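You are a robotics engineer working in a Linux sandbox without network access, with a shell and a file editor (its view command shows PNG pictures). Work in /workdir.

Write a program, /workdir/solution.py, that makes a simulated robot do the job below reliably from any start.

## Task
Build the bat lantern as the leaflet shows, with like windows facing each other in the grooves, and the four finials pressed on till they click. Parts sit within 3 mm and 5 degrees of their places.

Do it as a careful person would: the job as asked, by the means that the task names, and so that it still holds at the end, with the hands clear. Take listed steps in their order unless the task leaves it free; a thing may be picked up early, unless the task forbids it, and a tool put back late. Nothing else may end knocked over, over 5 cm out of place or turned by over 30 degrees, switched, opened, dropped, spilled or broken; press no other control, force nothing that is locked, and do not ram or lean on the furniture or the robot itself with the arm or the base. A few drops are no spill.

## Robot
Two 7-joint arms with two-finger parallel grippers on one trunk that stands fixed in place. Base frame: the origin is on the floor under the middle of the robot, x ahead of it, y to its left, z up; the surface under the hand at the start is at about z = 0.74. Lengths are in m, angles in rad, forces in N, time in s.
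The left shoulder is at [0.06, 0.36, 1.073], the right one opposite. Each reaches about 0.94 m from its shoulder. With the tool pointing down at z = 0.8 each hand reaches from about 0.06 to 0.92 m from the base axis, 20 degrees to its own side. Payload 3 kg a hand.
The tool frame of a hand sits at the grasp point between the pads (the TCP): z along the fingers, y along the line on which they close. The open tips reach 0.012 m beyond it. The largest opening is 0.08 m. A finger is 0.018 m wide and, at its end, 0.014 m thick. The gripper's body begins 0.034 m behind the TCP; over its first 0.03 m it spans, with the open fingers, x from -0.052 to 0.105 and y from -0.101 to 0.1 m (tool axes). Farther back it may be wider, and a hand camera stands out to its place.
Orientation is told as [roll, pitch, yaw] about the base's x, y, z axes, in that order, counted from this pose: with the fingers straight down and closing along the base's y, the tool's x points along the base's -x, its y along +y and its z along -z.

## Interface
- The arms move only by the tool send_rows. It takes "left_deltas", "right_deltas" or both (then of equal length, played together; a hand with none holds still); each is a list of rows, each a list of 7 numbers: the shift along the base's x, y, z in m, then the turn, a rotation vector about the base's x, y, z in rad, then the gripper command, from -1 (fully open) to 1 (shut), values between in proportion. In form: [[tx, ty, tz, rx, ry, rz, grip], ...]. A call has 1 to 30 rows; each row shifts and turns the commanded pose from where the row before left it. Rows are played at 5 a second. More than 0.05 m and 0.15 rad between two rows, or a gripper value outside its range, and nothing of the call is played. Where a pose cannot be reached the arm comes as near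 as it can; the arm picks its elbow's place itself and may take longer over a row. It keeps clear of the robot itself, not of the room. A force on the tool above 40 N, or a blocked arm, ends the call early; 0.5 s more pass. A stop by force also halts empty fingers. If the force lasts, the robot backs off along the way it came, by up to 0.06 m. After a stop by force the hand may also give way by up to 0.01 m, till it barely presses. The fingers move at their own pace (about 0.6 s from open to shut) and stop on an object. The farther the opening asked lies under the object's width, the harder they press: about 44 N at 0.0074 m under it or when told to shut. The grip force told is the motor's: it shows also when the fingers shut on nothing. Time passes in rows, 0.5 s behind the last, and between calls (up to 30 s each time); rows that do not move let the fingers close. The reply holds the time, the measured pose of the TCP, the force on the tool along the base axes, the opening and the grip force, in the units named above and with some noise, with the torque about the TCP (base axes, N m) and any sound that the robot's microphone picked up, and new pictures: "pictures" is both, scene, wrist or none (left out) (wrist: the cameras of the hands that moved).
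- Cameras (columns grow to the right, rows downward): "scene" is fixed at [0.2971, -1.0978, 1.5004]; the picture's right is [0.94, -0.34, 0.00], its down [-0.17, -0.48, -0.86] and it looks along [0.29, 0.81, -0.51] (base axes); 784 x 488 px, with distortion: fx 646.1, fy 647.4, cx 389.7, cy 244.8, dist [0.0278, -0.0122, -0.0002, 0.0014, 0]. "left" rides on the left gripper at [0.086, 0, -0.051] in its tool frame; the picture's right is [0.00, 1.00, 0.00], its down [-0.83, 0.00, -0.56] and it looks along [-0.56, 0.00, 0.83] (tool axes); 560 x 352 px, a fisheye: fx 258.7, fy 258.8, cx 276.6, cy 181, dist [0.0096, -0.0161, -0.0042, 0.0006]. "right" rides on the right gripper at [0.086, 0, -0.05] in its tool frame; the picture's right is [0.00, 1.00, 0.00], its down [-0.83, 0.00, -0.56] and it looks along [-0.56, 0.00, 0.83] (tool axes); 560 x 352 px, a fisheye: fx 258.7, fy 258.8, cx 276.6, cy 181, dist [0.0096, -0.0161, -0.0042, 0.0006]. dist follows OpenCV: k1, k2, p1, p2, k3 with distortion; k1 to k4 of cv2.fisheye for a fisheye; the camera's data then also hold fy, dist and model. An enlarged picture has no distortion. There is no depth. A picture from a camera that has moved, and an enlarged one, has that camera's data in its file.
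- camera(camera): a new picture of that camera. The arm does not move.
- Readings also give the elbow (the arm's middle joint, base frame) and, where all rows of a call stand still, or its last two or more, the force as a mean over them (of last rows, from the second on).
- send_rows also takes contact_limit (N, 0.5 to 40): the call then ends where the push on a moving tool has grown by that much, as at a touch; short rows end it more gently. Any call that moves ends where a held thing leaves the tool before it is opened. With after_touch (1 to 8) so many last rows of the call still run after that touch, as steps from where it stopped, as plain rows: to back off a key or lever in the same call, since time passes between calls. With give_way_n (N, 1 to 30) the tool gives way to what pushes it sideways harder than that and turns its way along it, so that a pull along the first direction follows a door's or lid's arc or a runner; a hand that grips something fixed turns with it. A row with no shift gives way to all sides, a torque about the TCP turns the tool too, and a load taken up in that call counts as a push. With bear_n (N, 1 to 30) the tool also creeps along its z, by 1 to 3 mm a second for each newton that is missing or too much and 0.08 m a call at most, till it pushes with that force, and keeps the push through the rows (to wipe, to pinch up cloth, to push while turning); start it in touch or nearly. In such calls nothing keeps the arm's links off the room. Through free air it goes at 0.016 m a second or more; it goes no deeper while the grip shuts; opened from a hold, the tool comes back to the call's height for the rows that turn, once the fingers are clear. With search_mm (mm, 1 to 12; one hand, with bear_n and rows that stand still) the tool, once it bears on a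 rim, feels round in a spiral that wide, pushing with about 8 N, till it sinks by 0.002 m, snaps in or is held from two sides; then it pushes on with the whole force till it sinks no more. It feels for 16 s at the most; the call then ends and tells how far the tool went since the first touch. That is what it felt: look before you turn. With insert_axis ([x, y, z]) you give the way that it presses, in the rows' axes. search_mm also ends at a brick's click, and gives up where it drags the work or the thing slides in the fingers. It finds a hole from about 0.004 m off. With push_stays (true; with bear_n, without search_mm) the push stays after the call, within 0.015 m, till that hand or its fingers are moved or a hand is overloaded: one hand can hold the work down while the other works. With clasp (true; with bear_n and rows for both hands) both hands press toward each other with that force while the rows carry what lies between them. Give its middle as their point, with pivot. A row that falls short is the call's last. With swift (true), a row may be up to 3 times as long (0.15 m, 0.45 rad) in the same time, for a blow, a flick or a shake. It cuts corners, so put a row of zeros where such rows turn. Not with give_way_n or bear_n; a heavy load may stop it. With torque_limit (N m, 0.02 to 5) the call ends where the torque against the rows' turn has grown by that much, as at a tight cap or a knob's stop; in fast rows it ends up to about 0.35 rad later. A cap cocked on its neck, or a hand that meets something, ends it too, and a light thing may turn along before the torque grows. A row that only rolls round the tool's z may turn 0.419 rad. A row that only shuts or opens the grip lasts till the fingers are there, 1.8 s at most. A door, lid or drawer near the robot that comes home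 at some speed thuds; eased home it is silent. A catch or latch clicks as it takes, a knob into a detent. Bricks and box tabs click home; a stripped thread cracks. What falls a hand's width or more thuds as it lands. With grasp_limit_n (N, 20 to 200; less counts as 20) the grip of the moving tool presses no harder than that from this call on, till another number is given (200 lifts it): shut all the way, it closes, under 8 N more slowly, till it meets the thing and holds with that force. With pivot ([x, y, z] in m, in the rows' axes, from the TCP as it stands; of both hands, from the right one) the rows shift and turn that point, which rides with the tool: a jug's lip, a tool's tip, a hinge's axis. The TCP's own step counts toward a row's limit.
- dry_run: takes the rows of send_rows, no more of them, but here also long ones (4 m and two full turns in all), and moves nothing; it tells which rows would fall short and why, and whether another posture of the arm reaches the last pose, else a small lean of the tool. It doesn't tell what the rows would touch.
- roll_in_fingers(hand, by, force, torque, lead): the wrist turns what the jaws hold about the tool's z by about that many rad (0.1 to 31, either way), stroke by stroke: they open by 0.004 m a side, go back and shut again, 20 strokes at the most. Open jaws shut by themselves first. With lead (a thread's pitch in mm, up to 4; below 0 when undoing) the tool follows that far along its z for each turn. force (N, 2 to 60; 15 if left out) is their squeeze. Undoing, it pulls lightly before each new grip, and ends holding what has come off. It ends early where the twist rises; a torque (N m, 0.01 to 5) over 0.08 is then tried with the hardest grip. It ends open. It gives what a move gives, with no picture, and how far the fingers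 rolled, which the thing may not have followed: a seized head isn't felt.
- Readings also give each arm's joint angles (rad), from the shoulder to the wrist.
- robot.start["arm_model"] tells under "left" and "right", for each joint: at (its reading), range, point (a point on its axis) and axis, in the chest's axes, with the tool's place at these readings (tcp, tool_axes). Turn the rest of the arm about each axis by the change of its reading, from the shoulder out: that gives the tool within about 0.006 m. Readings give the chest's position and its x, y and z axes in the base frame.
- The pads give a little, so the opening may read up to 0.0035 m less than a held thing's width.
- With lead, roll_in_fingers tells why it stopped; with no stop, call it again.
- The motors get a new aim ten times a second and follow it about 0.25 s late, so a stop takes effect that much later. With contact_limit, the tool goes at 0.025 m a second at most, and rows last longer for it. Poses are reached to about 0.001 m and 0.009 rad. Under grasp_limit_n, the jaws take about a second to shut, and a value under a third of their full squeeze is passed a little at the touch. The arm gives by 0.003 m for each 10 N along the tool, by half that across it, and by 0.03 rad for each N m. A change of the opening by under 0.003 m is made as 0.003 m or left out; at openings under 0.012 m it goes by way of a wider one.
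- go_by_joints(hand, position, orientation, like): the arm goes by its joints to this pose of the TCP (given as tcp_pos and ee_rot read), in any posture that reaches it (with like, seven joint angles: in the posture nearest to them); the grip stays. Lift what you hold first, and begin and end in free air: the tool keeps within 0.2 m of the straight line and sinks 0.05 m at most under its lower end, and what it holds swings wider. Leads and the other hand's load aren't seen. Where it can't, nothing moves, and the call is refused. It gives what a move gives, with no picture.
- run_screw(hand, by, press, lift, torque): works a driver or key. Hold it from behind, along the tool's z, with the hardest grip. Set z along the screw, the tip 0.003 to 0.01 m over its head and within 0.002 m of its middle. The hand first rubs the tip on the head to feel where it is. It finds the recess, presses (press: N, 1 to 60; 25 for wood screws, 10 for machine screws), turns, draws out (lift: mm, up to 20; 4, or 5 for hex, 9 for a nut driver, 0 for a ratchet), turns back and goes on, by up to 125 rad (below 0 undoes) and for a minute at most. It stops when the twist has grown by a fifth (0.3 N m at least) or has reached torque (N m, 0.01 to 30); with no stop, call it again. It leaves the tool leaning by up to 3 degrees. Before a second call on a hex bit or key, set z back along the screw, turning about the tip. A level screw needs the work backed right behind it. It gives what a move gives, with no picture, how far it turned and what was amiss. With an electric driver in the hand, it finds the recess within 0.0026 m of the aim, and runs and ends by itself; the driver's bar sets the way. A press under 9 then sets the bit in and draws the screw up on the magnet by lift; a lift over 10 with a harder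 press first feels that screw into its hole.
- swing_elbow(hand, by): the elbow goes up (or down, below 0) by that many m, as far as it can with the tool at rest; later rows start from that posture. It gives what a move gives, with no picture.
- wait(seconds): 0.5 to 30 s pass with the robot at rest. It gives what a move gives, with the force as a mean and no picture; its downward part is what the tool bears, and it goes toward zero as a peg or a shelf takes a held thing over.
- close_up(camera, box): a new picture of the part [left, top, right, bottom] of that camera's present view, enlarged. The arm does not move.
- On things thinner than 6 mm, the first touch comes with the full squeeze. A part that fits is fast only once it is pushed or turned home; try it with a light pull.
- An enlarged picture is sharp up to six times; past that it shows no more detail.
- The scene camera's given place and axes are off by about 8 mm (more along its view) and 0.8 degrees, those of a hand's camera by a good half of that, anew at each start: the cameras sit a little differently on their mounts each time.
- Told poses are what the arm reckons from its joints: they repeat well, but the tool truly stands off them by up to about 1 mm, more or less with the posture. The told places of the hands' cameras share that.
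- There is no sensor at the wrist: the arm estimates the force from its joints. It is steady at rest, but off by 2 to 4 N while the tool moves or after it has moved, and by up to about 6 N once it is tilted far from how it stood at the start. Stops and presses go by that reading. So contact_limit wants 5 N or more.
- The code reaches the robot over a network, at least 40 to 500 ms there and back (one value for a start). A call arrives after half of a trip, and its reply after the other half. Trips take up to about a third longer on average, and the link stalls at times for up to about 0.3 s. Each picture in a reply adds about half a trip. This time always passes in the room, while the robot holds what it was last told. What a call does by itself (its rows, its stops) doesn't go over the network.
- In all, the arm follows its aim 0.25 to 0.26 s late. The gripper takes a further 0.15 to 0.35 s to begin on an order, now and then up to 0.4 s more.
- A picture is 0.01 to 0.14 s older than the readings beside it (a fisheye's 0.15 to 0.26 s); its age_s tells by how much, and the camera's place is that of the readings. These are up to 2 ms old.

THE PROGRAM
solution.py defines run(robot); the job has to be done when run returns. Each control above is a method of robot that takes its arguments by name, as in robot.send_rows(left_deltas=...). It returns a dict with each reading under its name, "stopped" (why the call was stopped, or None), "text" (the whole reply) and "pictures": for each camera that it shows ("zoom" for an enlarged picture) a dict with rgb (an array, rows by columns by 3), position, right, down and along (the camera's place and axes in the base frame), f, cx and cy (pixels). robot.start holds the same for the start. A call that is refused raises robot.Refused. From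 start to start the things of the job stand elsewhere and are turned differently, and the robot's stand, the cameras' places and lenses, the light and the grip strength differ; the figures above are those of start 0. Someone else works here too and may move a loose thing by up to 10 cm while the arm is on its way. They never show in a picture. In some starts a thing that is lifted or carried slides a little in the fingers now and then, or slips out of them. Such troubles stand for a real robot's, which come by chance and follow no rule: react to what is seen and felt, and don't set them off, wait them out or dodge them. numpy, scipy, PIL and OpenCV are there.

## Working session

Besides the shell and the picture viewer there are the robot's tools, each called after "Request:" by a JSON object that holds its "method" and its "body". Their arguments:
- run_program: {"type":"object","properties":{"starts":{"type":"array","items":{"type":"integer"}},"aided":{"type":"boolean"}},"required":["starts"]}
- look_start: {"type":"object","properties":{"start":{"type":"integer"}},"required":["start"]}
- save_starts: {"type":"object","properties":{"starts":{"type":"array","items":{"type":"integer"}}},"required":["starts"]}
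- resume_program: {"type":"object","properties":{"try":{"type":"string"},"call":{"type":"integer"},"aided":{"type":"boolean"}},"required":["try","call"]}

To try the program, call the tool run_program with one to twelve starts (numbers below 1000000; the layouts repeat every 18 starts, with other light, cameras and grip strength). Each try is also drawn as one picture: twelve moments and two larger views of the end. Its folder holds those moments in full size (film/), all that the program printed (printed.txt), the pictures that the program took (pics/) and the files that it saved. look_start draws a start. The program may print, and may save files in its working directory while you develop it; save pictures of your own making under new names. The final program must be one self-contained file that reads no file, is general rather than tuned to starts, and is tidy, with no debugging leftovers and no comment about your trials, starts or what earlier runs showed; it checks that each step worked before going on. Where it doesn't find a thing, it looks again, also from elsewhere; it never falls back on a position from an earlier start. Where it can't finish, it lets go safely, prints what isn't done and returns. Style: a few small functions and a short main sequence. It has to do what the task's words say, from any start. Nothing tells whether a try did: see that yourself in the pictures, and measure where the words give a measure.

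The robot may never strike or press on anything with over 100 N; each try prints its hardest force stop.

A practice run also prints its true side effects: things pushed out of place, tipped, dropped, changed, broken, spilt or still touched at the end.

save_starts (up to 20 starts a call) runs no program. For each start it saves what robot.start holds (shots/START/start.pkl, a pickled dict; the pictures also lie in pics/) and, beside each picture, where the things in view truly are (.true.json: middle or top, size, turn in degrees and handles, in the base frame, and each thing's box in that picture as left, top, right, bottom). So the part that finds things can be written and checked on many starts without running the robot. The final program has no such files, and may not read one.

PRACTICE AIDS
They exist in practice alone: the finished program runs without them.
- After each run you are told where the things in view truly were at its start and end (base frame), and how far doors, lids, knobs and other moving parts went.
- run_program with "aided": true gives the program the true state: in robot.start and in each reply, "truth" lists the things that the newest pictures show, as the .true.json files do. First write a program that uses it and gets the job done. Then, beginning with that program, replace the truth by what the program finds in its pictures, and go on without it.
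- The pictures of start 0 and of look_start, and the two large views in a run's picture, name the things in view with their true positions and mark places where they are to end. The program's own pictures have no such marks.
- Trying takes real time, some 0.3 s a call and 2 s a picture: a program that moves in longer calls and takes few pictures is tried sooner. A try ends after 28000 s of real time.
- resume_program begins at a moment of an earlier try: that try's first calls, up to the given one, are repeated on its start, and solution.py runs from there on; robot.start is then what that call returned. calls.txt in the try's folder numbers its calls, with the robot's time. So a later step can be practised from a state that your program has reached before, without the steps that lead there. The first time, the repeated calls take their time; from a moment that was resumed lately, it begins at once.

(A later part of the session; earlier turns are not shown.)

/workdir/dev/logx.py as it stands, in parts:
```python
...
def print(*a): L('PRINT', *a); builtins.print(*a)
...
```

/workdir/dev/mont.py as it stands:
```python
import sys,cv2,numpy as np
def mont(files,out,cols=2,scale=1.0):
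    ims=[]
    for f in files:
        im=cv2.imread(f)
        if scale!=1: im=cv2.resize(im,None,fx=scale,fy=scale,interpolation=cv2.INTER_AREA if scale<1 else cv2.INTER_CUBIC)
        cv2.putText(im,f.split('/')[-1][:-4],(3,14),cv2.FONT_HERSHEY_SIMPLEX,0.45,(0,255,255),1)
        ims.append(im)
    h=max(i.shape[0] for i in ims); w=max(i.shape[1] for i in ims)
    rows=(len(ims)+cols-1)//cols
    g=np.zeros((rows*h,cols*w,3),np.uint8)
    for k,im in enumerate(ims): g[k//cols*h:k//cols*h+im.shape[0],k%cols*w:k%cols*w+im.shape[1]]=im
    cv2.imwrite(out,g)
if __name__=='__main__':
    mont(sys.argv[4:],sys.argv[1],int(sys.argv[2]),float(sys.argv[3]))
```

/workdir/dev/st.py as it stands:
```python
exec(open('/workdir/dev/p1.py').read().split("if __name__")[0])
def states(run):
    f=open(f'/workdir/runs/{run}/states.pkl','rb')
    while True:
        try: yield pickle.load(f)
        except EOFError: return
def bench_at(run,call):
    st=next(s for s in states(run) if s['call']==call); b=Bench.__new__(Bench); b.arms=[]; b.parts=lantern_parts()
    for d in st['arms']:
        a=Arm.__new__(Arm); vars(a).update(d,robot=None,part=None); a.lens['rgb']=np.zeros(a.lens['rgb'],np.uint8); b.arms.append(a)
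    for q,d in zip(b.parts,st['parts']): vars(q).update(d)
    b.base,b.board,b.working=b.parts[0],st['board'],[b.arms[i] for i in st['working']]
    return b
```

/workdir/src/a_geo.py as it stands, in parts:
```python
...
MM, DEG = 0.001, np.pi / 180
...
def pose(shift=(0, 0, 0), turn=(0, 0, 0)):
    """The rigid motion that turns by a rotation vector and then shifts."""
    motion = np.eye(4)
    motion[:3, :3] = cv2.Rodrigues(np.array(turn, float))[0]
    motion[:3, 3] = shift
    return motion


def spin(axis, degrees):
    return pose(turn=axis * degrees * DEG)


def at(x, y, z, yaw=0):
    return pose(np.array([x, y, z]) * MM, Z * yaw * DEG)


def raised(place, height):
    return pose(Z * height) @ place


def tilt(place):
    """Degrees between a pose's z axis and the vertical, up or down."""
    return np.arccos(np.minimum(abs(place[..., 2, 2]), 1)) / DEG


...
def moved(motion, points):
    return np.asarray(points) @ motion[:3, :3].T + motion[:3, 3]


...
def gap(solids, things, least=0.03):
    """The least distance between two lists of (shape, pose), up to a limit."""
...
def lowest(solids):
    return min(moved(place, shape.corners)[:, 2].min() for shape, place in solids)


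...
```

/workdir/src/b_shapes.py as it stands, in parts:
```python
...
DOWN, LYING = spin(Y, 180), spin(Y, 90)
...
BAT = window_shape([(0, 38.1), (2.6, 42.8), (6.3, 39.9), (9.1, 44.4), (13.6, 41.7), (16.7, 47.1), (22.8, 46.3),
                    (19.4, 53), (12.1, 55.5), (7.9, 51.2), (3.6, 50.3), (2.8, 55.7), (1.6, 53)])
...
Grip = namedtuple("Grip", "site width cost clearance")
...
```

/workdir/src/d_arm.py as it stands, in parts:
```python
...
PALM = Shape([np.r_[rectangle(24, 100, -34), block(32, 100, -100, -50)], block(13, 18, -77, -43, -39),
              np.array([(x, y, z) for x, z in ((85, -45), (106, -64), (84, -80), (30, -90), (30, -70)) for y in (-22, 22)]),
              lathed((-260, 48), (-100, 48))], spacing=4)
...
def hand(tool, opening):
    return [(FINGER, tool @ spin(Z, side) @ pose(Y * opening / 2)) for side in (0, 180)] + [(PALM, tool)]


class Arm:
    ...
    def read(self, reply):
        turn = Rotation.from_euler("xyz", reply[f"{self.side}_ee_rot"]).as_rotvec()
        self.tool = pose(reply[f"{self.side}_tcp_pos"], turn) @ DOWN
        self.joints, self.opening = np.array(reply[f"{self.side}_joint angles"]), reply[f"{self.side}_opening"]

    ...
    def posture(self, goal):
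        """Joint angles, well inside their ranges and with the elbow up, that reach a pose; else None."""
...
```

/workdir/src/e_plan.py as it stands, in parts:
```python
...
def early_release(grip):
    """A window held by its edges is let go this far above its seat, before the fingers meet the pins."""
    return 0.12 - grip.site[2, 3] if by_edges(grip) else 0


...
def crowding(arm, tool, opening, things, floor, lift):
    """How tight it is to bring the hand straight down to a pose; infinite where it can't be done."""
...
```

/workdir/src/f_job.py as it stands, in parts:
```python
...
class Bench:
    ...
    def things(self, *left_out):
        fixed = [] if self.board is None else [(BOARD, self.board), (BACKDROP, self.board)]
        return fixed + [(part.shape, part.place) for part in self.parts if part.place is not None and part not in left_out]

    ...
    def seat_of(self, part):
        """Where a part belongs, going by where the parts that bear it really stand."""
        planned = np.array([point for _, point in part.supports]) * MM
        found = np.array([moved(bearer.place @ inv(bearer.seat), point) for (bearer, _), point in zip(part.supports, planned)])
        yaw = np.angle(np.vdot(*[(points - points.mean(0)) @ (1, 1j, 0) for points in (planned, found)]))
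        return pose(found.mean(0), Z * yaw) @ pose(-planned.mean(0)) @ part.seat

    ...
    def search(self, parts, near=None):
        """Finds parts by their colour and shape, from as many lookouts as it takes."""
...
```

```bash
cd /workdir && cat > dev/sl2.sh <<'E'
#!/bin/bash
# compact log from the first drop on
grep -E "advance ==|PRINT|DROPPED|plan_for|best_drag|Error|SEATED" /workdir/runs/$1/log.txt | grep -v "NONE" | sed -E 's/ *advance =========== /|/; s/^ *[0-9.]+//; s/ *-> //; s/plan_for //; s/advance //; s/ try / t/; s/ call / c/; s/window/w/g; s/ rpy\[[^]]*\]//; s/\.[0-9]+([],])/\1/g; s/PRINT/!/' | tr '\n' ' ' | sed 's/|/\n/g' | awk '/DROPPED|slipped/{f=1} f' | cut -c1-${2:-170}
E
chmod +x dev/sl2.sh; for s in 38 41; do echo == $s; dev/sl2.sh 018_start$s; done
```

```text
== 38
bat w #6 t1 c152 bat w w3 right 82/0>82/0 seat cost 2.2 goal [696, -70, 763]  DROPPED bat w [682, -191, 885] frac 0.54  ! the bat w was let fall 
bat w #6 t2 c166 
bat w #6 t3 c181 bat w w69 right -37/8>0/15 aside cost 31.2 goal [413, -120, 741]  ! there is no way to get at the bat w 
bat w #6 t4 c183 
bat w #6 t5 c196 bat w w69 right -37/8>0/14 aside cost 31.2 goal [413, -120, 741]  ! there is no way to get at the bat w 
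bat w #6 t6 c198 
bat w #6 t7 c211 bat w w69 right -37/8>0/14 aside cost 31.2 goal [413, -120, 741]  ! there is no way to get at the bat w 
bat w #6 t8 c213 
bat w #7 t1 c226 bat w w3 right 82/0>82/0 seat cost 2.2 goal [617, -60, 763] SEATED 
bat w #6 t9 c247 bat w w69 right -37/8>0/14 aside cost 31.4 goal [413, -120, 741] best_drag right [677, -213, 775] pull [10, -38, 0] 
bat w #6 t10 c253 
bat w #6 t11 c266 bat w w69 right -39/-9>180/0 aside cost 28.0 goal [518, -1, 741]  ! there is no way to get at the bat w 
bat w #6 t12 c268 
bat w #6 t13 c281 bat w w69 right -39/-9>180/0 aside cost 28.1 goal [518, -1, 741]  ! there is no way to get at the bat w 
bat w #6 t14 c283 
bat w #6 t15 c296 bat w w69 right -39/-9>180/0 aside cost 28.0 goal [518, -1, 741]  ! there is no way to get at the bat w 
bat w #6 t16 c298 
bat w #6 t17 c311 bat w w69 right -39/-9>180/0 aside cost 28.1 goal [518, -1, 741] best_drag right [680, -220, 774] pull [20, 34, 0] 
bat w #6 t18 c317 
bat w #6 t19 c330 bat w w69 right 141/10>0/0 aside cost 27.5 goal [518, -1, 741] best_drag right [665, -201, 773] pull [-0, -40, 0] 
bat w #6 t20 c337 
bat w #6 t21 c350 bat w w69 right 145/11>0/0 aside cost 27.5 goal [518, -1, 741] best_drag right [665, -210, 771] pull [10, 38, 0] 
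bat w #6 t22 c356 
bat w #6 t23 c369 bat w w69 right 146/10>0/0 aside cost 27.6 goal [518, -1, 741] best_drag right [666, -200, 773] pull [-0, -40, 0] 
bat w #6 t24 c375  ! Not done: bat w, star w, star w, top frame, finial, finial, finial, finial, roof 
== 41
post #5 t1 c186 post w18 left 0/0>0/0 seat cost 2.4 goal [656, 60, 753]  ! the post slipped out of the fingers 
post #5 t2 c199 
post #5 t3 c214 post w18 left -117/-19>0/-14 aside cost 27.3 goal [448, -102, 749]  ! the post has moved 
post #5 t4 c219 post w18 left 61/15>-180/15 aside cost 27.4 goal [448, -102, 749]  ! the post has moved 
post #5 t5 c224 post w18 left -116/-28>0/-30 aside cost 25.9 goal [448, -102, 749]  ! the post slipped out of the fingers 
post #5 t6 c235 
post #5 t7 c250 post w18 left 19/27>-89/-60 seat cost 10.0 goal [656, 60, 753] SEATED 
bat w #6 t1 c270 bat w w3 right 90/0>90/0 seat cost 2.9 goal [739, 22, 762]  DROPPED bat w [738, -134, 802] frac 0.13  ! the bat w was let fall 
bat w #6 t2 c285 
bat w #6 t3 c300 bat w w69 right -179/11>0/15 aside cost 31.9 goal [461, -142, 741] 
bat w #6 t4 c319 bat w w69 right 0/0>0/0 aside cost 24.1 goal [461, -142, 741] 
bat w #6 t5 c339 bat w w69 right -179/0>180/0 aside cost 24.8 goal [461, -142, 741] 
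bat w #6 t6 c359 bat w w69 right 0/15>0/15 aside cost 24.9 goal [461, -142, 741] 
bat w #6 t7 c379 bat w w69 right -179/-14>180/-14 aside cost 25.5 goal [461, -142, 741] 
bat w #7 t1 c400 bat w w3 right 90/0>90/0 seat cost 2.9 goal [659, 21, 762]  DROPPED bat w [659, 21, 881] frac 0.99  ! the bat w was let fall 
bat w #7 t2 c414 
bat w #7 t3 c537 best_drag left [673, 43, 859] pull [20, 34, 0] 
bat w #7 t4 c543  ! not found: bat w 
bat w #7 t5 c696 
bat w #7 t6 c715 best_drag left [672, 41, 858] pull [40, 69, 0] 
bat w #7 t7 c723 
bat w #6 t8 c740 bat w w69 left 0/-14>0/-14 aside cost 27.8 goal [461, -142, 741] 
bat w #6 t9 c759 bat w w69 left -179/14>180/14 aside cost 26.3 goal [461, -22, 741] 
bat w #6 t10 c778 bat w w69 right 0/0>0/0 aside cost 24.6 goal [461, -142, 741] 
bat w #6 t11 c799 bat w w69 right 0/0>0/0 aside cost 27.1 goal [461, -142, 741] 
bat w #6 t12 c820 bat w w69 right -179/0>180/0 aside cost 27.8 goal [461, -142, 741] 
bat w #6 t13 c840 bat w w69 right 0/30>0/29 aside cost 27.7 goal [461, -142, 741] 
bat w #6 t14 c861 bat w w69 right 0/14>0/14 aside cost 27.8 goal [461, -142, 741] 
bat w #7 t8 c881 best_drag left [731, 102, 786] pull [-10, 38, 0] 
bat w #7 t9 c888 
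bat w #7 t10 c903 best_drag left [693, 90, 775] pull [-28, 28, 0] 
bat w #7 t11 c909 
bat w #7 t12 c924 best_drag left [690, 93, 775] pull [-28, 28, 0] 
bat w #7 t13 c930 
bat w #7 t14 c945 best_drag left [687, 98, 774] pull [34, 20, 0] 
bat w #6 t15 c954 bat w w69 right -179/-14>180/-14 aside cost 28.5 goal [461, -142, 741] 
bat w #6 t16 c975 bat w w69 left 0/-29>0/-30 aside cost 29.3 goal [461, -142, 741] 
bat w #6 t17 c995 bat w w69 left 0/-14>0/-14 aside cost 28.7 goal [461, -22, 741]  ! the bat w is not between the fingers 
bat w #6 t18 c1007 
bat w #6 t19 c1020 bat w w69 left 176/15>180/14 aside cost 27.8 goal [461, -22, 741] 
bat w #6 t20 c1039 bat w w69 right 0/15>0/15 aside cost 24.9 goal [461, -142, 741] 
bat w #6 t21 c1060 bat w w69 left -179/30>180/29 aside cost 29.4 goal [461, -142, 741] 
bat w #7 t15 c1080 
bat w #7 t16 c1094 best_drag left [752, 117, 770] pull [-38, 10, 0] 
bat w #7 t17 c1102 
bat w #7 t18 c1115 best_drag left [741, 124, 761] pull [-160, 0, 0] 
bat w #7 t19 c1124 
bat w #7 t20 c1139 bat w w69 right 10/-14>0/-14 aside cost 30.8 goal [460, 138, 741] 
bat w #7 t21 c1159 bat w w69 left 179/-30>-179/59 seat cost 13.3 goal [659, 21, 762] SEATED 
bat w #6 t22 c1182 bat w w69 right 0/0>0/0 aside cost 30.1 goal [461, -142, 741] 
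bat w #6 t23 c1202 bat w w69 right 0/29>0/29 aside cost 30.7 goal [461, -142, 741] 
bat w #6 t24 c1222 bat w w69 right -179/0>180/0 aside cost 30.8 goal [461, -142, 741]  ! Not done: bat w, star w, star w, top frame, finial, finial, finial, finial, roof 
```

```bash
cd /workdir && for s in 44 45; do echo == $s; dev/sl2.sh 018_start$s; done
```

```text
== 44
post #5 t1 c146 post w18 left 2/0>2/0 seat cost 2.0 goal [592, 66, 752]  ! the post slipped out of the fingers 
post #5 t2 c157 
post #5 t3 c174 post w18 left 2/-16>-87/-59 seat cost 8.7 goal [592, 66, 752] SEATED 
bat w #6 t1 c195 bat w w3 right 92/0>92/0 seat cost 2.4 goal [674, 29, 763]  DROPPED bat w [679, -121, 862] frac 0.35  ! the bat w was let fall 
bat w #6 t2 c211 
bat w #6 t3 c224 bat w w3 right 92/-11>92/0 seat cost 2.9 goal [674, 29, 763] SEATED 
bat w #7 t1 c247 bat w w3 right 92/0>92/0 seat cost 2.4 goal [593, 27, 762] SEATED 
star w #8 t1 c269 star w w3 right 92/0>2/0 seat cost 2.2 goal [632, 68, 762] SEATED 
star w #9 t1 c291 star w w3 right 92/0>2/0 seat cost 2.3 goal [635, -12, 762]  DROPPED star w [740, -207, 885] frac 0.39  ! the star w was let fall 
star w #9 t2 c305 
star w #9 t3 c320 best_drag right [782, -126, 767] pull [-20, 77, 0] 
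star w #9 t4 c326 
star w #9 t5 c339 best_drag right [760, -124, 771] pull [-20, 77, 0] 
star w #9 t6 c345 
star w #9 t7 c360 best_drag right [756, -94, 773] pull [-10, 38, 0] 
star w #9 t8 c366 
star w #9 t9 c379 best_drag right [755, -54, 769] pull [0, 40, 0] 
star w #9 t10 c386 
star w #9 t11 c399 best_drag right [746, -72, 771] pull [0, 40, 0] 
star w #9 t12 c405 
star w #9 t13 c418 best_drag right [746, -63, 770] pull [0, 40, 0] 
star w #9 t14 c424 
star w #9 t15 c437 best_drag right [748, -60, 770] pull [0, 40, 0] 
star w #9 t16 c443 
star w #9 t17 c456 best_drag right [751, -59, 761] pull [-10, 38, 0] 
star w #9 t18 c462 
star w #9 t19 c475 best_drag right [745, -45, 761] pull [0, 40, 0] 
star w #9 t20 c481 
star w #9 t21 c494 best_drag right [759, -13, 762] pull [0, 80, 0] 
star w #9 t22 c500 
star w #9 t23 c515 best_drag right [748, -12, 760] pull [0, 40, 0] 
star w #9 t24 c521  ! Not done: star w, top frame, finial, finial, finial, finial, roof 
== 45
bat w #6 t1 c168 bat w w3 right 83/0>82/0 seat cost 1.8 goal [631, -119, 763]  DROPPED bat w [613, -270, 805] frac 0.14  ! the bat w was let fall 
bat w #6 t2 c183 
bat w #6 t3 c196 bat w w3 right -96/0>82/0 seat cost 2.1 goal [631, -119, 763] SEATED 
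bat w #7 t1 c220 bat w w3 right 83/0>82/0 seat cost 1.8 goal [553, -109, 763]  DROPPED bat w [647, -232, 886] frac 0.53  ! the bat w was let fall 
bat w #7 t2 c234 
bat w #7 t3 c251 best_drag right [670, -292, 779] pull [20, 77, 0] 
bat w #7 t4 c260 
bat w #7 t5 c277 best_drag right [651, -317, 780] pull [20, 77, 0] 
bat w #7 t6 c284 
bat w #7 t7 c301 best_drag right [651, -316, 780] pull [20, 77, 0] 
bat w #7 t8 c307 
bat w #7 t9 c324 best_drag right [652, -315, 780] pull [20, 77, 0] 
bat w #7 t10 c330 
bat w #7 t11 c345 best_drag right [652, -314, 779] pull [20, 77, 0] 
bat w #7 t12 c351 
bat w #7 t13 c366  ! there is no way to get at the bat w 
bat w #7 t14 c368 
bat w #7 t15 c381 best_drag right [660, -289, 773] pull [20, 34, 0] 
bat w #7 t16 c387 
bat w #7 t17 c402 bat w w69 right 61/14>-180/14 aside cost 33.7 goal [378, 106, 742] 
bat w #7 t18 c421 bat w w69 right 0/44>172/-45 seat cost 14.2 goal [553, -109, 763] SEATED 
star w #8 t1 c445 star w w3 right 83/0>-7/0 seat cost 1.7 goal [598, -74, 763]  DROPPED star w [598, -224, 886] frac 0.63  ! the star w was let fall 
star w #8 t2 c458 
star w #8 t3 c473 best_drag right [725, -163, 772] pull [0, 160, 0] 
star w #8 t4 c480 
star w #8 t5 c496 best_drag right [704, -149, 769] pull [0, 160, 0] 
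star w #8 t6 c503 
star w #8 t7 c518 star w w69 left 174/19>0/29 aside cost 29.7 goal [468, 106, 742]  ! the fingers met something beside the star w 
star w #8 t8 c528 
star w #9 t1 c541 star w w3 right 83/0>-7/0 seat cost 1.8 goal [587, -153, 763]  DROPPED star w [646, -318, 886] frac 0.51  ! the star w was let fall 
star w #9 t2 c555 
star w #9 t3 c570 best_drag right [609, -289, 771] pull [-20, 34, 0] 
star w #9 t4 c576 
star w #9 t5 c589 star w w69 right -24/26>180/29 aside cost 36.7 goal [378, 106, 742] 
star w #9 t6 c609 star w w69 left 0/45>-97/-45 seat cost 14.1 goal [587, -153, 763] SEATED 
star w #8 t9 c632 star w w69 left 174/20>0/29 aside cost 32.7 goal [468, 106, 742]  ! the fingers met something beside the star w 
star w #8 t10 c640 
star w #8 t11 c653 star w w69 left 174/20>0/29 aside cost 35.7 goal [468, 106, 742]  ! the fingers met something beside the star w 
star w #8 t12 c661 
star w #8 t13 c674 star w w69 left 174/19>0/29 aside cost 38.7 goal [468, 106, 742]  ! the fingers met something beside the star w 
star w #8 t14 c682 
star w #8 t15 c695 star w w69 left 174/20>0/29 aside cost 41.7 goal [468, 106, 742]  ! the fingers met something beside the star w 
star w #8 t16 c703 
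star w #8 t17 c716 star w w69 left 174/20>0/29 aside cost 44.7 goal [468, 106, 742]  ! the fingers met something beside the star w 
star w #8 t18 c725 
star w #8 t19 c738 star w w69 left 174/20>0/29 aside cost 47.7 goal [468, 106, 742]  ! the fingers met something beside the star w 
star w #8 t20 c747 
star w #8 t21 c760 star w w69 left 174/20>0/29 aside cost 50.7 goal [468, 106, 742]  ! the fingers met something beside the star w 
star w #8 t22 c768 
star w #8 t23 c781 star w w69 left 174/20>0/29 aside cost 53.7 goal [468, 106, 742]  ! the fingers met something beside the star w 
star w #8 t24 c789  ! Not done: star w, top frame, finial, finial, finial, finial, roof 
```

```bash
cd /workdir && cat > dev/fa.sh <<'E'
#!/bin/bash
# fa.sh run call : the fit picture just before a call's advance
n=$(awk -v c="call $2\$" '$0 ~ c {print last; exit} /(nof|rest[0-9]*)#/ && !/LANTERN/ {match($0,/#[0-9]+/); last=substr($0,RSTART+1,RLENGTH-1)}' /workdir/runs/$1/log.txt); printf "/workdir/runs/$1/f%03d.jpg " $n
E
chmod +x dev/fa.sh; python3 dev/mont.py /tmp/m.png 2 0.62 $(dev/fa.sh 018_start38 181; dev/fa.sh 018_start38 369; dev/fa.sh 018_start44 320; dev/fa.sh 018_start44 399;dev/fa.sh 018_start44 494; dev/fa.sh 018_start45 518; dev/fa.sh 018_start45 301; dev/fa.sh 018_start41 924)
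```

```text
(no output)
```

View /tmp/m.png

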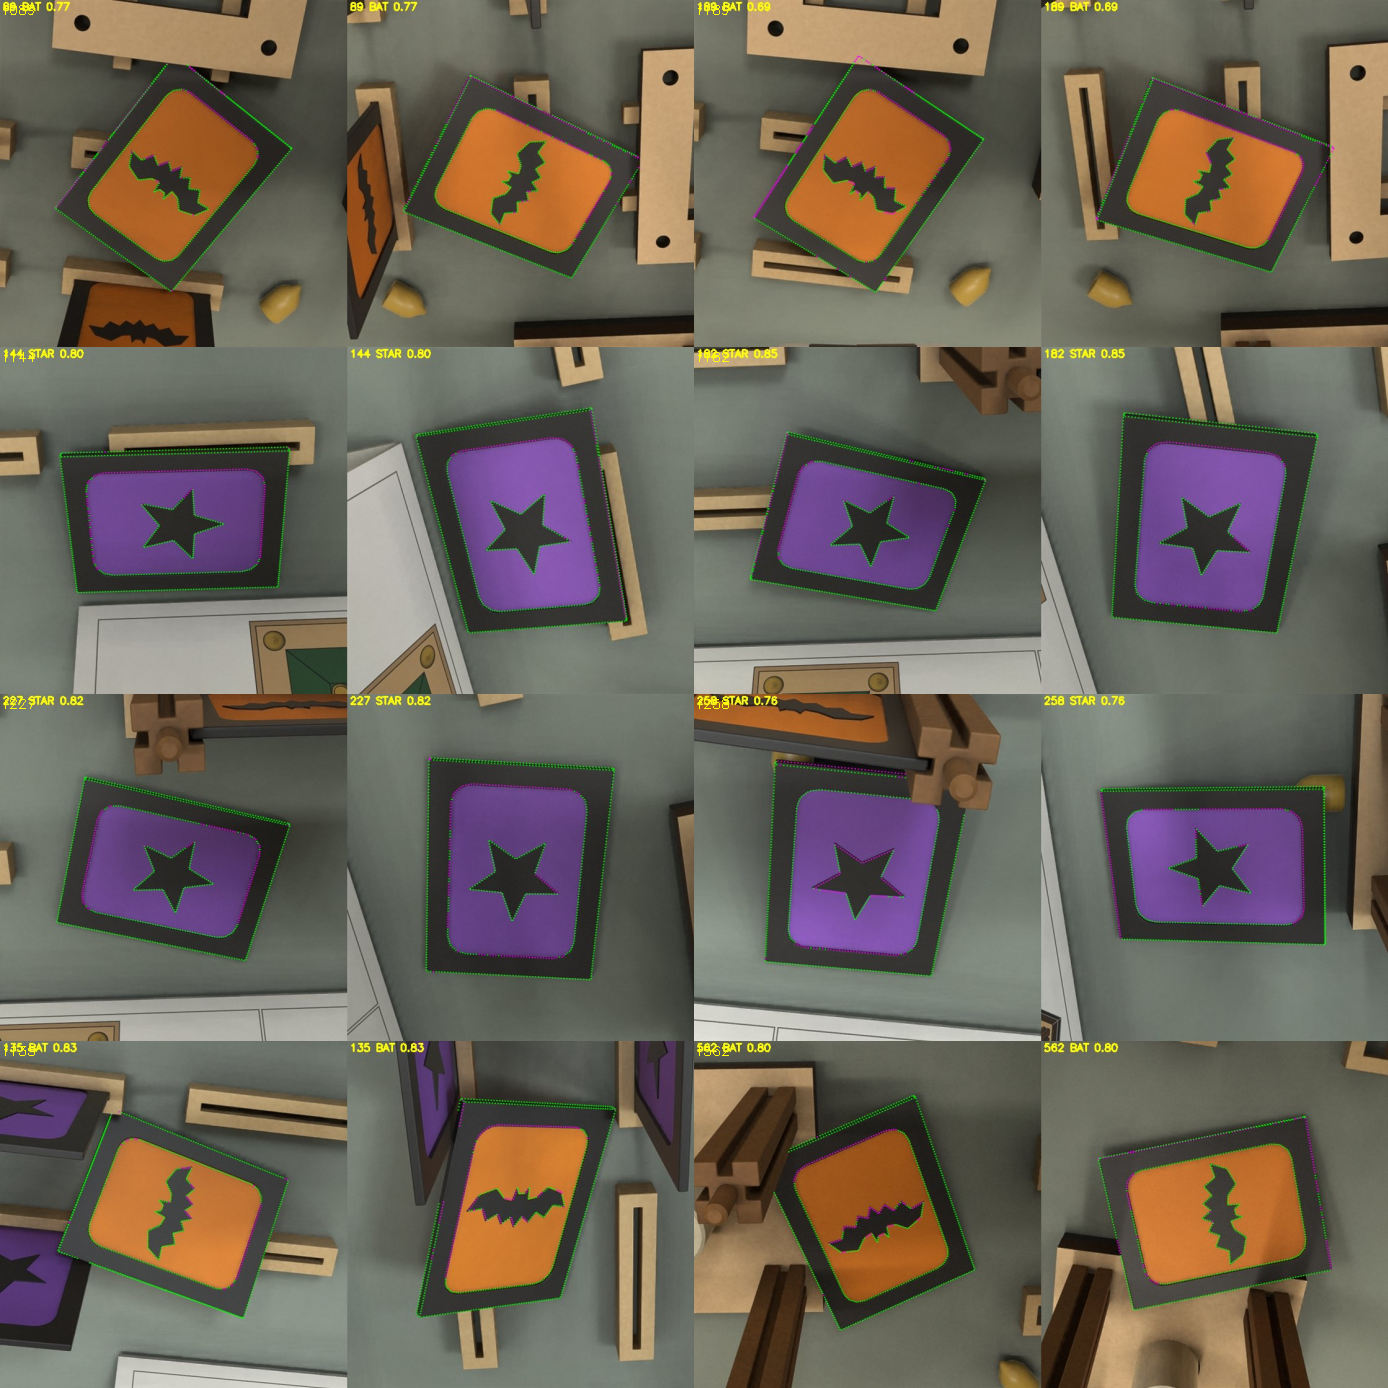

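```bash
cd /workdir && cat > /tmp/t3.py <<'E'
exec(open('/workdir/dev/st.py').read())
import re
for s in range(36,48):
    run=f'018_start{s}'; sts=list(states(run)); txt=open(f'runs/{run}/log.txt').read().split('advance =========== ')[1:]
    for k,(st,t) in enumerate(zip(sts,txt)):
        m=re.search(r'best_drag (\w+) (\[.*?\]) rpy(\[.*?\]) pull (\[.*?\])',t)
        if not m: continue
        i=int(re.search(r'#(\d+)',t).group(1)); P=st['parts'][i]['place']; nx=next((u['parts'][i]['place'] for u in sts[k+1:] if u['parts'][i]['place'] is not None),None)
        if nx is None: continue
        mid=lambda P: moved(P,BAT.middle)
        pl=re.findall(r"play . \{'contact_limit': (?:7|20)\} err (\[.*?\]).*?F (\[.*?\]) w \S+ ?(\w*)",t)
        rpy=json.loads(m.group(3)); R=Rotation.from_euler('xyz',rpy,degrees=True).as_matrix()
        print(s,st['call'],'tilt %.0f z %.0f'%(90-tilt(P) if abs(P[2,1])>.99 else np.degrees(np.arccos(abs(P[2,1]))),mid(P)[2]*1000),'lean %.0f'%np.degrees(np.arccos(-R[2,2])),'pull',np.round(json.loads(m.group(4))[:2]),'got',np.round((mid(nx)-mid(P))[:2]*1000),'| touch err',np.round(json.loads(pl[0][0])[2]),pl[0][2],'F',pl[-1][1],pl[-1][2])
E
python3 /tmp/t3.py
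```

```text
38 247 tilt 8 z 760 lean 15 pull [ 10. -39.] got [  1. -11.] | touch err 7.0 stopped F [-1.9, 2.1, 6.3] 
38 311 tilt 9 z 761 lean 0 pull [20. 35.] got [ 5. 11.] | touch err 6.0 stopped F [-2.0, -2.4, 6.0] 
38 330 tilt 10 z 762 lean 15 pull [ -0. -40.] got [  0. -11.] | touch err 9.0 stopped F [-0.1, 1.0, 3.5] 
38 350 tilt 11 z 762 lean 0 pull [10. 39.] got [ 2. 13.] | touch err 9.0 stopped F [-1.8, -3.9, 5.5] 
39 238 tilt 17 z 758 lean 0 pull [-154.   41.] got [-3.  2.] | touch err 9.0 stopped F [-1.2, -1.9, -0.6] 
39 270 tilt 13 z 756 lean 0 pull [-154.   41.] got [-8.  3.] | touch err 8.0 stopped F [-1.8, -1.3, -1.0] 
39 351 tilt 0 z 747 lean 30 pull [  -0. -160.] got [ -1. -11.] | touch err 7.0 stopped F [-2.9, -2.4, 0.7] 
39 375 tilt 0 z 747 lean 45 pull [ -41. -154.] got [-2. -4.] | touch err 7.0 stopped F [-0.8, -2.0, -0.4] 
39 400 tilt 0 z 747 lean 30 pull [ -41. -154.] got [-2. -7.] | touch err 7.0 stopped F [-1.0, -2.3, 0.5] 
39 461 tilt 0 z 747 lean 30 pull [ -41. -154.] got [ -2. -10.] | touch err 8.0 stopped F [-1.2, -1.8, -0.7] 
39 485 tilt 0 z 747 lean 30 pull [ -41. -154.] got [ -0. -17.] | touch err 6.0 stopped F [-0.5, -2.2, 0.7] 
39 518 tilt 5 z 745 lean 30 pull [ -41. -154.] got [ -3. -22.] | touch err 9.0 stopped F [0.7, -1.8, 1.4] 
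39 552 tilt 3 z 743 lean 30 pull [ -41. -154.] got [-10. -28.] | touch err 10.0 stopped F [0.4, -1.8, -0.3] 
41 537 tilt 85 z 805 lean 15 pull [20. 35.] got [0. 0.] | touch err 14.0 stopped F [1.3, -1.2, 5.3] 
41 715 tilt 85 z 805 lean 0 pull [40. 69.] got [46. 52.] | touch err 13.0 stopped F [2.3, -0.7, 8.4] 
41 881 tilt 46 z 770 lean 15 pull [-10.  39.] got [-4.  9.] | touch err -0.0  F [0.4, -2.5, -0.1] 
41 903 tilt 12 z 758 lean 30 pull [-28.  28.] got [-2.  2.] | touch err 8.0 stopped F [0.2, -2.1, 2.9] 
41 924 tilt 13 z 758 lean 30 pull [-28.  28.] got [-3.  2.] | touch err 7.0 stopped F [1.1, -3.1, 3.5] 
41 945 tilt 12 z 757 lean 30 pull [35. 20.] got [18.  9.] | touch err 7.0 stopped F [0.7, -1.9, 2.0] 
41 1094 tilt 11 z 757 lean 15 pull [-39.  10.] got [-12.   7.] | touch err 7.0 stopped F [0.7, -2.5, 2.8] 
41 1115 tilt 0 z 748 lean 0 pull [-160.    0.] got [-76.   0.] | touch err 7.0 stopped F [0.9, -0.8, 8.4] 
42 377 tilt 68 z 778 lean 0 pull [-160.    0.] got [-20.   8.] | touch err 33.0 stopped F [-0.7, -0.9, -0.3] 
42 497 tilt 12 z 756 lean 0 pull [-160.    0.] got [  73. -166.] | touch err 12.0 stopped F [1.3, -1.2, -0.3] 
42 580 tilt 11 z 756 lean 15 pull [-160.    0.] got [  79. -175.] | touch err 10.0 stopped F [0.2, -0.1, 0.5] 
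42 587 tilt 16 z 758 lean 0 pull [-20.  35.] got [-67. 169.] | touch err 1.0  F [-1.4, -1.5, 0.7] 
42 667 tilt 12 z 754 lean 0 pull [ -31. -116.] got [-1. -5.] | touch err 6.0 stopped F [-0.8, -0.4, 0.2] 
43 281 tilt 12 z 755 lean 0 pull [-10.  39.] got [-3. 10.] | touch err 9.0 stopped F [1.1, -5.2, 5.5] 
43 300 tilt 12 z 755 lean 0 pull [-21.  77.] got [-14.  30.] | touch err 10.0 stopped F [-0.4, -1.7, -0.9] 
43 321 tilt 12 z 758 lean 0 pull [-10.  39.] got [-4. 13.] | touch err 7.0 stopped F [2.6, -4.4, 4.3] 
43 340 tilt 12 z 758 lean 0 pull [-10.  39.] got [-3.  8.] | touch err 7.0 stopped F [1.2, -2.9, 2.7] 
44 320 tilt 12 z 754 lean 0 pull [-21.  77.] got [-15.  36.] | touch err 9.0 stopped F [-2.5, -2.1, -2.2] 
44 339 tilt 13 z 757 lean 0 pull [-21.  77.] got [-5. 21.] | touch err 9.0 stopped F [-3.8, 0.7, -0.4] 
44 360 tilt 13 z 758 lean 0 pull [-10.  39.] got [-5. 17.] | touch err 7.0 stopped F [-2.0, 0.4, -0.6] 
44 379 tilt 11 z 756 lean 0 pull [ 0. 40.] got [-0. 13.] | touch err 9.0 stopped F [-2.2, -0.5, 0.7] 
44 399 tilt 9 z 754 lean 0 pull [ 0. 40.] got [-1.  9.] | touch err 8.0 stopped F [-2.7, -0.7, 0.0] 
44 418 tilt 8 z 753 lean 0 pull [ 0. 40.] got [0. 5.] | touch err 9.0 stopped F [-0.9, -0.4, -1.0] 
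44 437 tilt 8 z 753 lean 0 pull [ 0. 40.] got [0. 2.] | touch err -0.0  F [-2.9, -1.9, -0.9] 
44 456 tilt 0 z 747 lean 0 pull [-10.  39.] got [-3. 13.] | touch err 7.0 stopped F [-1.2, -2.4, 3.7] 
44 475 tilt 0 z 747 lean 0 pull [ 0. 40.] got [0. 9.] | touch err 7.0 stopped F [-2.3, -1.7, 6.2] 
44 494 tilt 1 z 748 lean 15 pull [ 0. 80.] got [-0. 25.] | touch err 7.0 stopped F [-2.9, -2.8, 3.6] 
45 251 tilt 32 z 766 lean 0 pull [21. 77.] got [1. 2.] | touch err 16.0 stopped F [-1.5, 1.2, -2.3] 
45 277 tilt 31 z 765 lean 15 pull [21. 77.] got [0. 1.] | touch err 11.0 stopped F [-1.2, 0.2, -1.1] 
45 301 tilt 31 z 765 lean 15 pull [21. 77.] got [0. 1.] | touch err 11.0 stopped F [-2.4, 0.0, -0.5] 
45 324 tilt 30 z 765 lean 15 pull [21. 77.] got [0. 1.] | touch err 11.0 stopped F [-1.4, 1.1, -0.5] 
45 345 tilt 29 z 764 lean 15 pull [21. 77.] got [-2.  2.] | touch err 11.0 stopped F [-1.2, 0.0, 0.0] 
45 381 tilt 11 z 757 lean 15 pull [20. 35.] got [3. 7.] | touch err 9.0 stopped F [-1.4, -0.9, 1.1] 
45 473 tilt 15 z 757 lean 15 pull [  0. 160.] got [-5. 36.] | touch err 5.0 stopped F [-1.3, 0.0, -1.2] 
45 496 tilt 10 z 756 lean 0 pull [  0. 160.] got [ 4. 44.] | touch err 10.0 stopped F [-1.2, 1.2, -0.1] 
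45 570 tilt 3 z 758 lean 0 pull [-20.  35.] got [-5. 11.] | touch err 10.0 stopped F [0.0, 0.5, 4.2] 
47 302 tilt 83 z 790 lean 0 pull [-160.    0.] got [-74.   7.] | touch err 15.0 stopped F [2.0, -1.8, -0.1] 
47 335 tilt 72 z 779 lean 30 pull [-160.    0.] got [-15.  30.] | touch err 35.0 stopped F [0.0, -2.2, -1.6] 
```

```bash
cd /workdir && cat > /tmp/t4.py <<'E'
exec(open('/workdir/dev/st.py').read())
def why(arm, tool, opening, things, floor, lift):
    room = lowest([(PALM, tool)]) - floor - 2 * MM
    if room<MM: return 'palmfloor'
    for height in (0, 0.015, 0.03, 0.06, 0.1):
        if (g:=gap(hand(raised(tool, height), opening)[:2], things))<MM: return 'finger%.0f@%.0f'%(g*1e3,height*1e3)
        if (g:=gap(hand(raised(tool, height), opening)[2:], things))<MM: return 'palm%.0f@%.0f'%(g*1e3,height*1e3)
    if any(arm.posture(raised(tool,h)) is None for h in (0,lift)): return 'ik'
    c=crowding(arm, tool, opening, things, floor, lift)
    return 'wrist' if c>99 else 'OK%.1f'%c
if __name__=='__main__':
  b=bench_at('018_start41',339); p=b.parts[6]; things=b.things(p)
  print(np.round((inv(b.board)@p.place)[:3,3]*1000),np.round(p.place[:3,2],2))
  for i in (6,7,8,9):
    seat=b.seat_of(b.parts[i])
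    for z in (80,62):
      for yaw in (0,180):
        out=[]
        for lean in (-75,-60,-45,-30,30,45,60,75):
            g=Grip(at(0,0,z,90)@spin(Y,lean)@DOWN,0.069,0,0); tool=raised(seat@spin(Z,yaw)@g.site@pose(-3.5*MM*Z),early_release(g))
            out.append('%d/%d:'%(np.arctan2(-tool[1,0],-tool[0,0])/DEG,np.copysign(tilt(tool),tool[2,0]))+','.join(why(a,tool,0.079,things,0.762,0.091+0.025-early_release(g)) for a in b.arms))
        print(i,z,yaw,' '.join(out))
E
python3 /tmp/t4.py
```

```text
[-236. -160.   -4.] [1. 0. 0.]
6 80 0 -179/-75:palm-36@0,palm-36@0 -179/-59:ik,ik -179/-45:finger1@0,finger1@0 -179/-30:ik,ik -179/29:OK2.2,OK2.2 -179/44:finger1@0,finger1@0 -179/59:OK3.7,OK3.6 -179/74:OK5.1,ik
6 80 180 0/-75:ik,ik 0/-59:ik,ik 0/-45:finger1@0,finger1@0 0/-30:OK2.2,OK2.2 0/29:ik,ik 0/44:finger1@0,finger1@0 0/59:ik,ik 0/74:palm-36@0,palm-36@0
6 62 0 -179/-75:palm-36@0,palm-36@0 -179/-59:ik,ik -179/-45:finger1@0,finger1@0 -179/-30:ik,ik -179/29:OK2.2,OK2.2 -179/44:finger1@0,finger1@0 -179/59:OK3.7,OK3.6 -179/74:OK5.1,ik
6 62 180 0/-75:ik,ik 0/-59:ik,ik 0/-45:finger1@0,finger1@0 0/-30:OK2.2,OK2.2 0/29:ik,ik 0/44:finger1@0,finger1@0 0/59:ik,ik 0/74:palm-36@0,palm-36@0
7 80 0 -179/-75:ik,ik -179/-59:ik,ik -179/-45:finger1@0,finger1@0 -179/-30:OK2.1,ik -179/29:OK2.2,OK2.2 -179/44:finger1@0,finger1@0 -179/59:OK3.8,OK3.7 -179/74:OK2.7,ik
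7 80 180 0/-75:ik,ik 0/-59:ik,ik 0/-45:finger1@0,finger1@0 0/-30:OK2.2,OK2.2 0/29:OK2.1,ik 0/44:finger1@0,finger1@0 0/59:ik,ik 0/74:ik,ik
7 62 0 -179/-75:ik,ik -179/-59:ik,ik -179/-45:finger1@0,finger1@0 -179/-30:OK2.1,ik -179/29:OK2.2,OK2.2 -179/44:finger1@0,finger1@0 -179/59:OK3.8,OK3.7 -179/74:OK2.7,ik
7 62 180 0/-75:ik,ik 0/-59:ik,ik 0/-45:finger1@0,finger1@0 0/-30:OK2.2,OK2.2 0/29:OK2.1,ik 0/44:finger1@0,finger1@0 0/59:ik,ik 0/74:ik,ik
8 80 0 90/-75:ik,OK4.3 90/-59:ik,OK3.2 90/-45:finger1@0,finger1@0 90/-30:ik,OK2.2 90/29:OK2.2,ik 90/44:finger1@0,finger1@0 90/59:OK3.1,ik 90/74:OK2.0,ik
8 80 180 -89/-75:OK2.0,ik -89/-59:OK3.1,ik -89/-45:finger1@0,finger1@0 -89/-30:OK2.3,ik -89/29:OK2.1,OK2.2 -89/44:finger1@0,finger1@0 -89/59:ik,OK3.2 -89/74:ik,OK4.3
8 62 0 90/-75:ik,OK4.3 90/-59:ik,OK3.2 90/-45:finger1@0,finger1@0 90/-30:ik,OK2.2 90/29:OK2.2,ik 90/44:finger1@0,finger1@0 90/59:OK3.1,ik 90/74:OK2.0,ik
8 62 180 -89/-75:OK2.0,ik -89/-59:OK3.1,ik -89/-45:finger1@0,finger1@0 -89/-30:OK2.3,ik -89/29:OK2.1,OK2.2 -89/44:finger1@0,finger1@0 -89/59:ik,OK3.2 -89/74:ik,OK4.3
9 80 0 90/-75:ik,OK2.0 90/-59:ik,OK3.0 90/-45:finger1@0,finger1@0 90/-30:ik,OK2.2 90/29:OK2.2,OK2.1 90/44:finger1@0,finger1@0 90/59:OK3.1,ik 90/74:OK4.6,ik
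9 80 180 -89/-75:OK4.6,ik -89/-59:OK3.1,ik -89/-45:finger1@0,finger1@0 -89/-30:OK2.2,ik -89/29:ik,OK2.2 -89/44:finger1@0,finger1@0 -89/59:ik,OK3.0 -89/74:ik,OK2.0
9 62 0 90/-75:ik,OK2.0 90/-59:ik,OK3.0 90/-45:finger1@0,finger1@0 90/-30:ik,OK2.2 90/29:OK2.2,OK2.1 90/44:finger1@0,finger1@0 90/59:OK3.1,ik 90/74:OK4.6,ik
9 62 180 -89/-75:OK4.6,ik -89/-59:OK3.1,ik -89/-45:finger1@0,finger1@0 -89/-30:OK2.2,ik -89/29:ik,OK2.2 -89/44:finger1@0,finger1@0 -89/59:ik,OK3.0 -89/74:ik,OK2.0
```

```bash
cd /workdir && awk '/call 518$/,/call 528$/' runs/018_start45/log.txt | cut -c1-230;  awk '/call 632$/,/call 640$/' runs/018_start45/log.txt | cut -c1-230; sed -n '519,526p' runs/018_start45/calls.txt; ls runs/018_start45/film | head -20
```

```text
1182.7 advance =========== star window #8 try 7 call 518
1182.7   -> plan_for star window w69 left 174/19>0/29 aside cost 29.7 goal [468.0, 106.0, 742.0]
1199.9    nof#265 LANTERN sh 0.92 (0.92/3259) moved [-0.37, -0.59, 0.34] [0.01, 0.0, -0.07] at [592.4, -114.0, 746.8] rpy[0.0, -0.1, -7.7] TRUTH d[0.4, 0.0, 0.8] yaw -98.0 tilt 0
1199.9    nof#266 STAR sh 0.81 (0.78/654 0.92/269) moved [-0.39, 0.33, -0.25] [-0.71, -0.22, 0.28] at [663.8, -95.7, 763.1] rpy[-99.7, -0.7, -95.7] TRUTH d[-0.1, 0.8, 0.5] yaw 84.0 tilt 100
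1199.9    fit#267 STAR sh 0.83 (0.79/654 0.92/269) moved [-0.05, 0.02, -0.06] [-0.02, -0.06, -0.01] at [663.7, -95.7, 763.0] rpy[-99.7, -0.7, -95.7] TRUTH d[-0.2, 0.8, 0.4] yaw 84.0 tilt 100
1199.9    fit#268 STAR sh 0.69 (0.61/654 0.89/259) moved [0.06, 0.01, -0.08] [-0.1, 0.05, 0.01] at [752.1, -104.6, 747.8] rpy[80.2, -0.8, -95.7] TRUTH d[-0.1, 0.9, 0.4] yaw 84.0 tilt 100
1199.9    fit#269 STAR sh 0.83 (0.80/654 0.91/269) moved [-0.06, 0.02, -0.08] [-0.03, -0.08, -0.01] at [663.7, -95.7, 763.0] rpy[-99.7, -0.7, -95.7] TRUTH d[-0.2, 0.8, 0.4] yaw 84.0 tilt 100
1199.9    fit#270 STAR sh 0.69 (0.61/654 0.89/259) moved [0.13, 0.02, -0.15] [-0.09, 0.14, 0.02] at [752.1, -104.6, 747.7] rpy[80.1, -0.8, -95.7] TRUTH d[0.0, 0.9, 0.4] yaw 84.0 tilt 100
1199.9    fit#271 STAR sh 0.81 (0.77/654 0.92/269) moved [0.05, -0.01, 0.05] [0.02, 0.05, 0.0] at [663.8, -95.7, 763.1] rpy[-99.8, -0.7, -95.7] TRUTH d[-0.1, 0.8, 0.5] yaw 84.0 tilt 100
1199.9    fit#272 STAR sh 0.69 (0.60/654 0.90/259) moved [0.19, 0.02, -0.2] [-0.08, 0.22, 0.02] at [752.2, -104.6, 747.6] rpy[80.0, -0.8, -95.7] TRUTH d[0.1, 0.8, 0.4] yaw 84.0 tilt 100
1209.3       play l {'contact_limit': 7} err [2.96, -3.78, 12.99] [-0.68, -0.81, -0.4] z 770.2 F [0.5, 0.1, 3.1] w 0.079 
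1209.3 PRINT the fingers met something beside the star window
1215.3       play l {} err [-3.4, 4.6, -13.1] [0.88, 0.72, 0.02] z 946.9 F [1.2, -0.2, 0.3] w 0.079 
1215.3 advance =========== star window #8 try 8 call 528
1434.4 advance =========== star window #8 try 9 call 632
1434.4   -> plan_for star window w69 left 174/20>0/29 aside cost 32.7 goal [468.0, 106.0, 742.0]
1445.3    nof#337 LANTERN sh 0.94 (0.94/3101) moved [1.28, -0.1, 0.05] [-0.0, -0.0, -0.09] at [593.1, -114.0, 746.1] rpy[0.0, 0.1, -7.6] TRUTH d[1.1, -0.1, 0.1] yaw -98.0 tilt 0
1445.3    nof#338 STAR sh 0.87 (0.84/654 0.94/267) moved [0.22, 0.07, -0.55] [-0.51, 0.05, 0.07] at [663.4, -96.0, 762.7] rpy[-99.9, -0.2, -95.6] TRUTH d[-0.5, 0.6, -0.0] yaw 84.0 tilt 100
1445.3    fit#339 STAR sh 0.87 (0.84/654 0.94/267) moved [-0.01, 0.0, -0.01] [-0.01, -0.01, -0.0] at [663.4, -96.0, 762.7] rpy[-99.9, -0.2, -95.6] TRUTH d[-0.5, 0.6, -0.0] yaw 84.0 tilt 100
1445.3    fit#340 STAR sh 0.77 (0.71/654 0.91/257) moved [-0.05, 0.02, 0.05] [-0.0, -0.05, 0.0] at [751.6, -104.8, 747.3] rpy[80.2, -0.2, -95.6] TRUTH d[-0.5, 0.6, 0.0] yaw 84.0 tilt 100
1445.3    fit#341 STAR sh 0.87 (0.84/654 0.94/267) moved [-0.01, 0.0, -0.01] [-0.01, -0.01, -0.0] at [663.4, -96.0, 762.7] rpy[-99.9, -0.2, -95.6] TRUTH d[-0.5, 0.6, -0.0] yaw 84.0 tilt 100
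1445.3    fit#342 STAR sh 0.77 (0.71/654 0.91/257) moved [-0.05, 0.02, 0.05] [-0.01, -0.05, -0.0] at [751.6, -104.8, 747.3] rpy[80.2, -0.2, -95.6] TRUTH d[-0.5, 0.6, 0.0] yaw 84.0 tilt 100
1445.3    fit#343 STAR sh 0.87 (0.84/654 0.94/267) moved [-0.01, 0.0, -0.01] [-0.0, -0.01, -0.0] at [663.4, -96.0, 762.7] rpy[-99.9, -0.2, -95.6] TRUTH d[-0.5, 0.6, -0.0] yaw 84.0 tilt 100
1445.3    fit#344 STAR sh 0.77 (0.71/654 0.91/257) moved [-0.05, 0.02, 0.05] [-0.0, -0.05, 0.0] at [751.6, -104.8, 747.3] rpy[80.2, -0.2, -95.6] TRUTH d[-0.5, 0.6, 0.0] yaw 84.0 tilt 100
1455.3       play l {'contact_limit': 7} err [2.1, -2.81, 9.12] [-0.35, -0.65, 0.16] z 765.8 F [1.6, 0.2, 1.5] w 0.0778 
1455.3 PRINT the fingers met something beside the star window
1461.4       play l {} err [-2.5, 2.9, -9.8] [0.53, 0.53, 0.01] z 950.2 F [1.4, 1.4, 0.2] w 0.0778 
1461.4 advance =========== star window #8 try 10 call 640
519 1189.6 s send_rows
520 1191.3 s send_rows
521 1198.2 s send_rows
522 1199.9 s send_rows
523 1200.3 s close_up
524 1200.9 s close_up
525 1206.7 s send_rows
526 1209.3 s send_rows
00_0s.png
01_58s.png
02_98s.png
03_160s.png
04_259s.png
05_403s.png
06_598s.png
07_842s.png
08_1038s.png
09_1284s.png
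10_1505s.png
11_1836s.png
```

```bash
cd /workdir && dev/sl2.sh 018_start36 | head -14; python3 dev/mont.py /tmp/m.png 2 0.62 $(dev/fa.sh 018_start41 537; dev/fa.sh 018_start41 715; dev/fa.sh 018_start42 377; dev/fa.sh 018_start47 302;dev/fa.sh 018_start47 335; dev/fa.sh 018_start42 497; dev/fa.sh 018_start39 238; dev/fa.sh 018_start39 351)
```

```text
bat w #6 t1 c158 bat w w3 right 89/0>91/0 seat cost 2.4 goal [699, -29, 763]  DROPPED bat w [699, -104, 885] frac 0.71  ! the bat w was let fall 
bat w #6 t2 c173 
bat w #6 t3 c186 bat w w69 right 87/-2>180/-14 aside cost 31.1 goal [424, 10, 741]  ! there is no way to get at the bat w 
bat w #6 t4 c188 
bat w #6 t5 c201 bat w w69 right 87/-2>180/-14 aside cost 31.1 goal [424, 10, 741]  ! there is no way to get at the bat w 
bat w #6 t6 c203 
bat w #6 t7 c216 bat w w69 right 87/-2>180/-14 aside cost 31.1 goal [424, 10, 741]  ! there is no way to get at the bat w 
bat w #6 t8 c218 
bat w #7 t1 c231 bat w w3 right 89/0>91/0 seat cost 2.4 goal [620, -31, 762] SEATED 
bat w #6 t9 c253 bat w w69 right 87/-2>180/-14 aside cost 31.1 goal [424, 10, 741] 
bat w #6 t10 c273 bat w w69 left 0/0>0/0 aside cost 24.1 goal [424, 130, 741] 
bat w #6 t11 c294 bat w w69 left 0/44>0/-45 seat cost 11.2 goal [700, -27, 762] SEATED 
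star w #8 t1 c319 star w w3 right 89/0>1/0 seat cost 2.2 goal [659, 10, 762] SEATED 
star w #9 t1 c343 star w w3 right 89/0>0/0 seat cost 2.3 goal [661, -68, 762] SEATED  ! Not done: top frame, finial, finial, finial, finial, roof 
```

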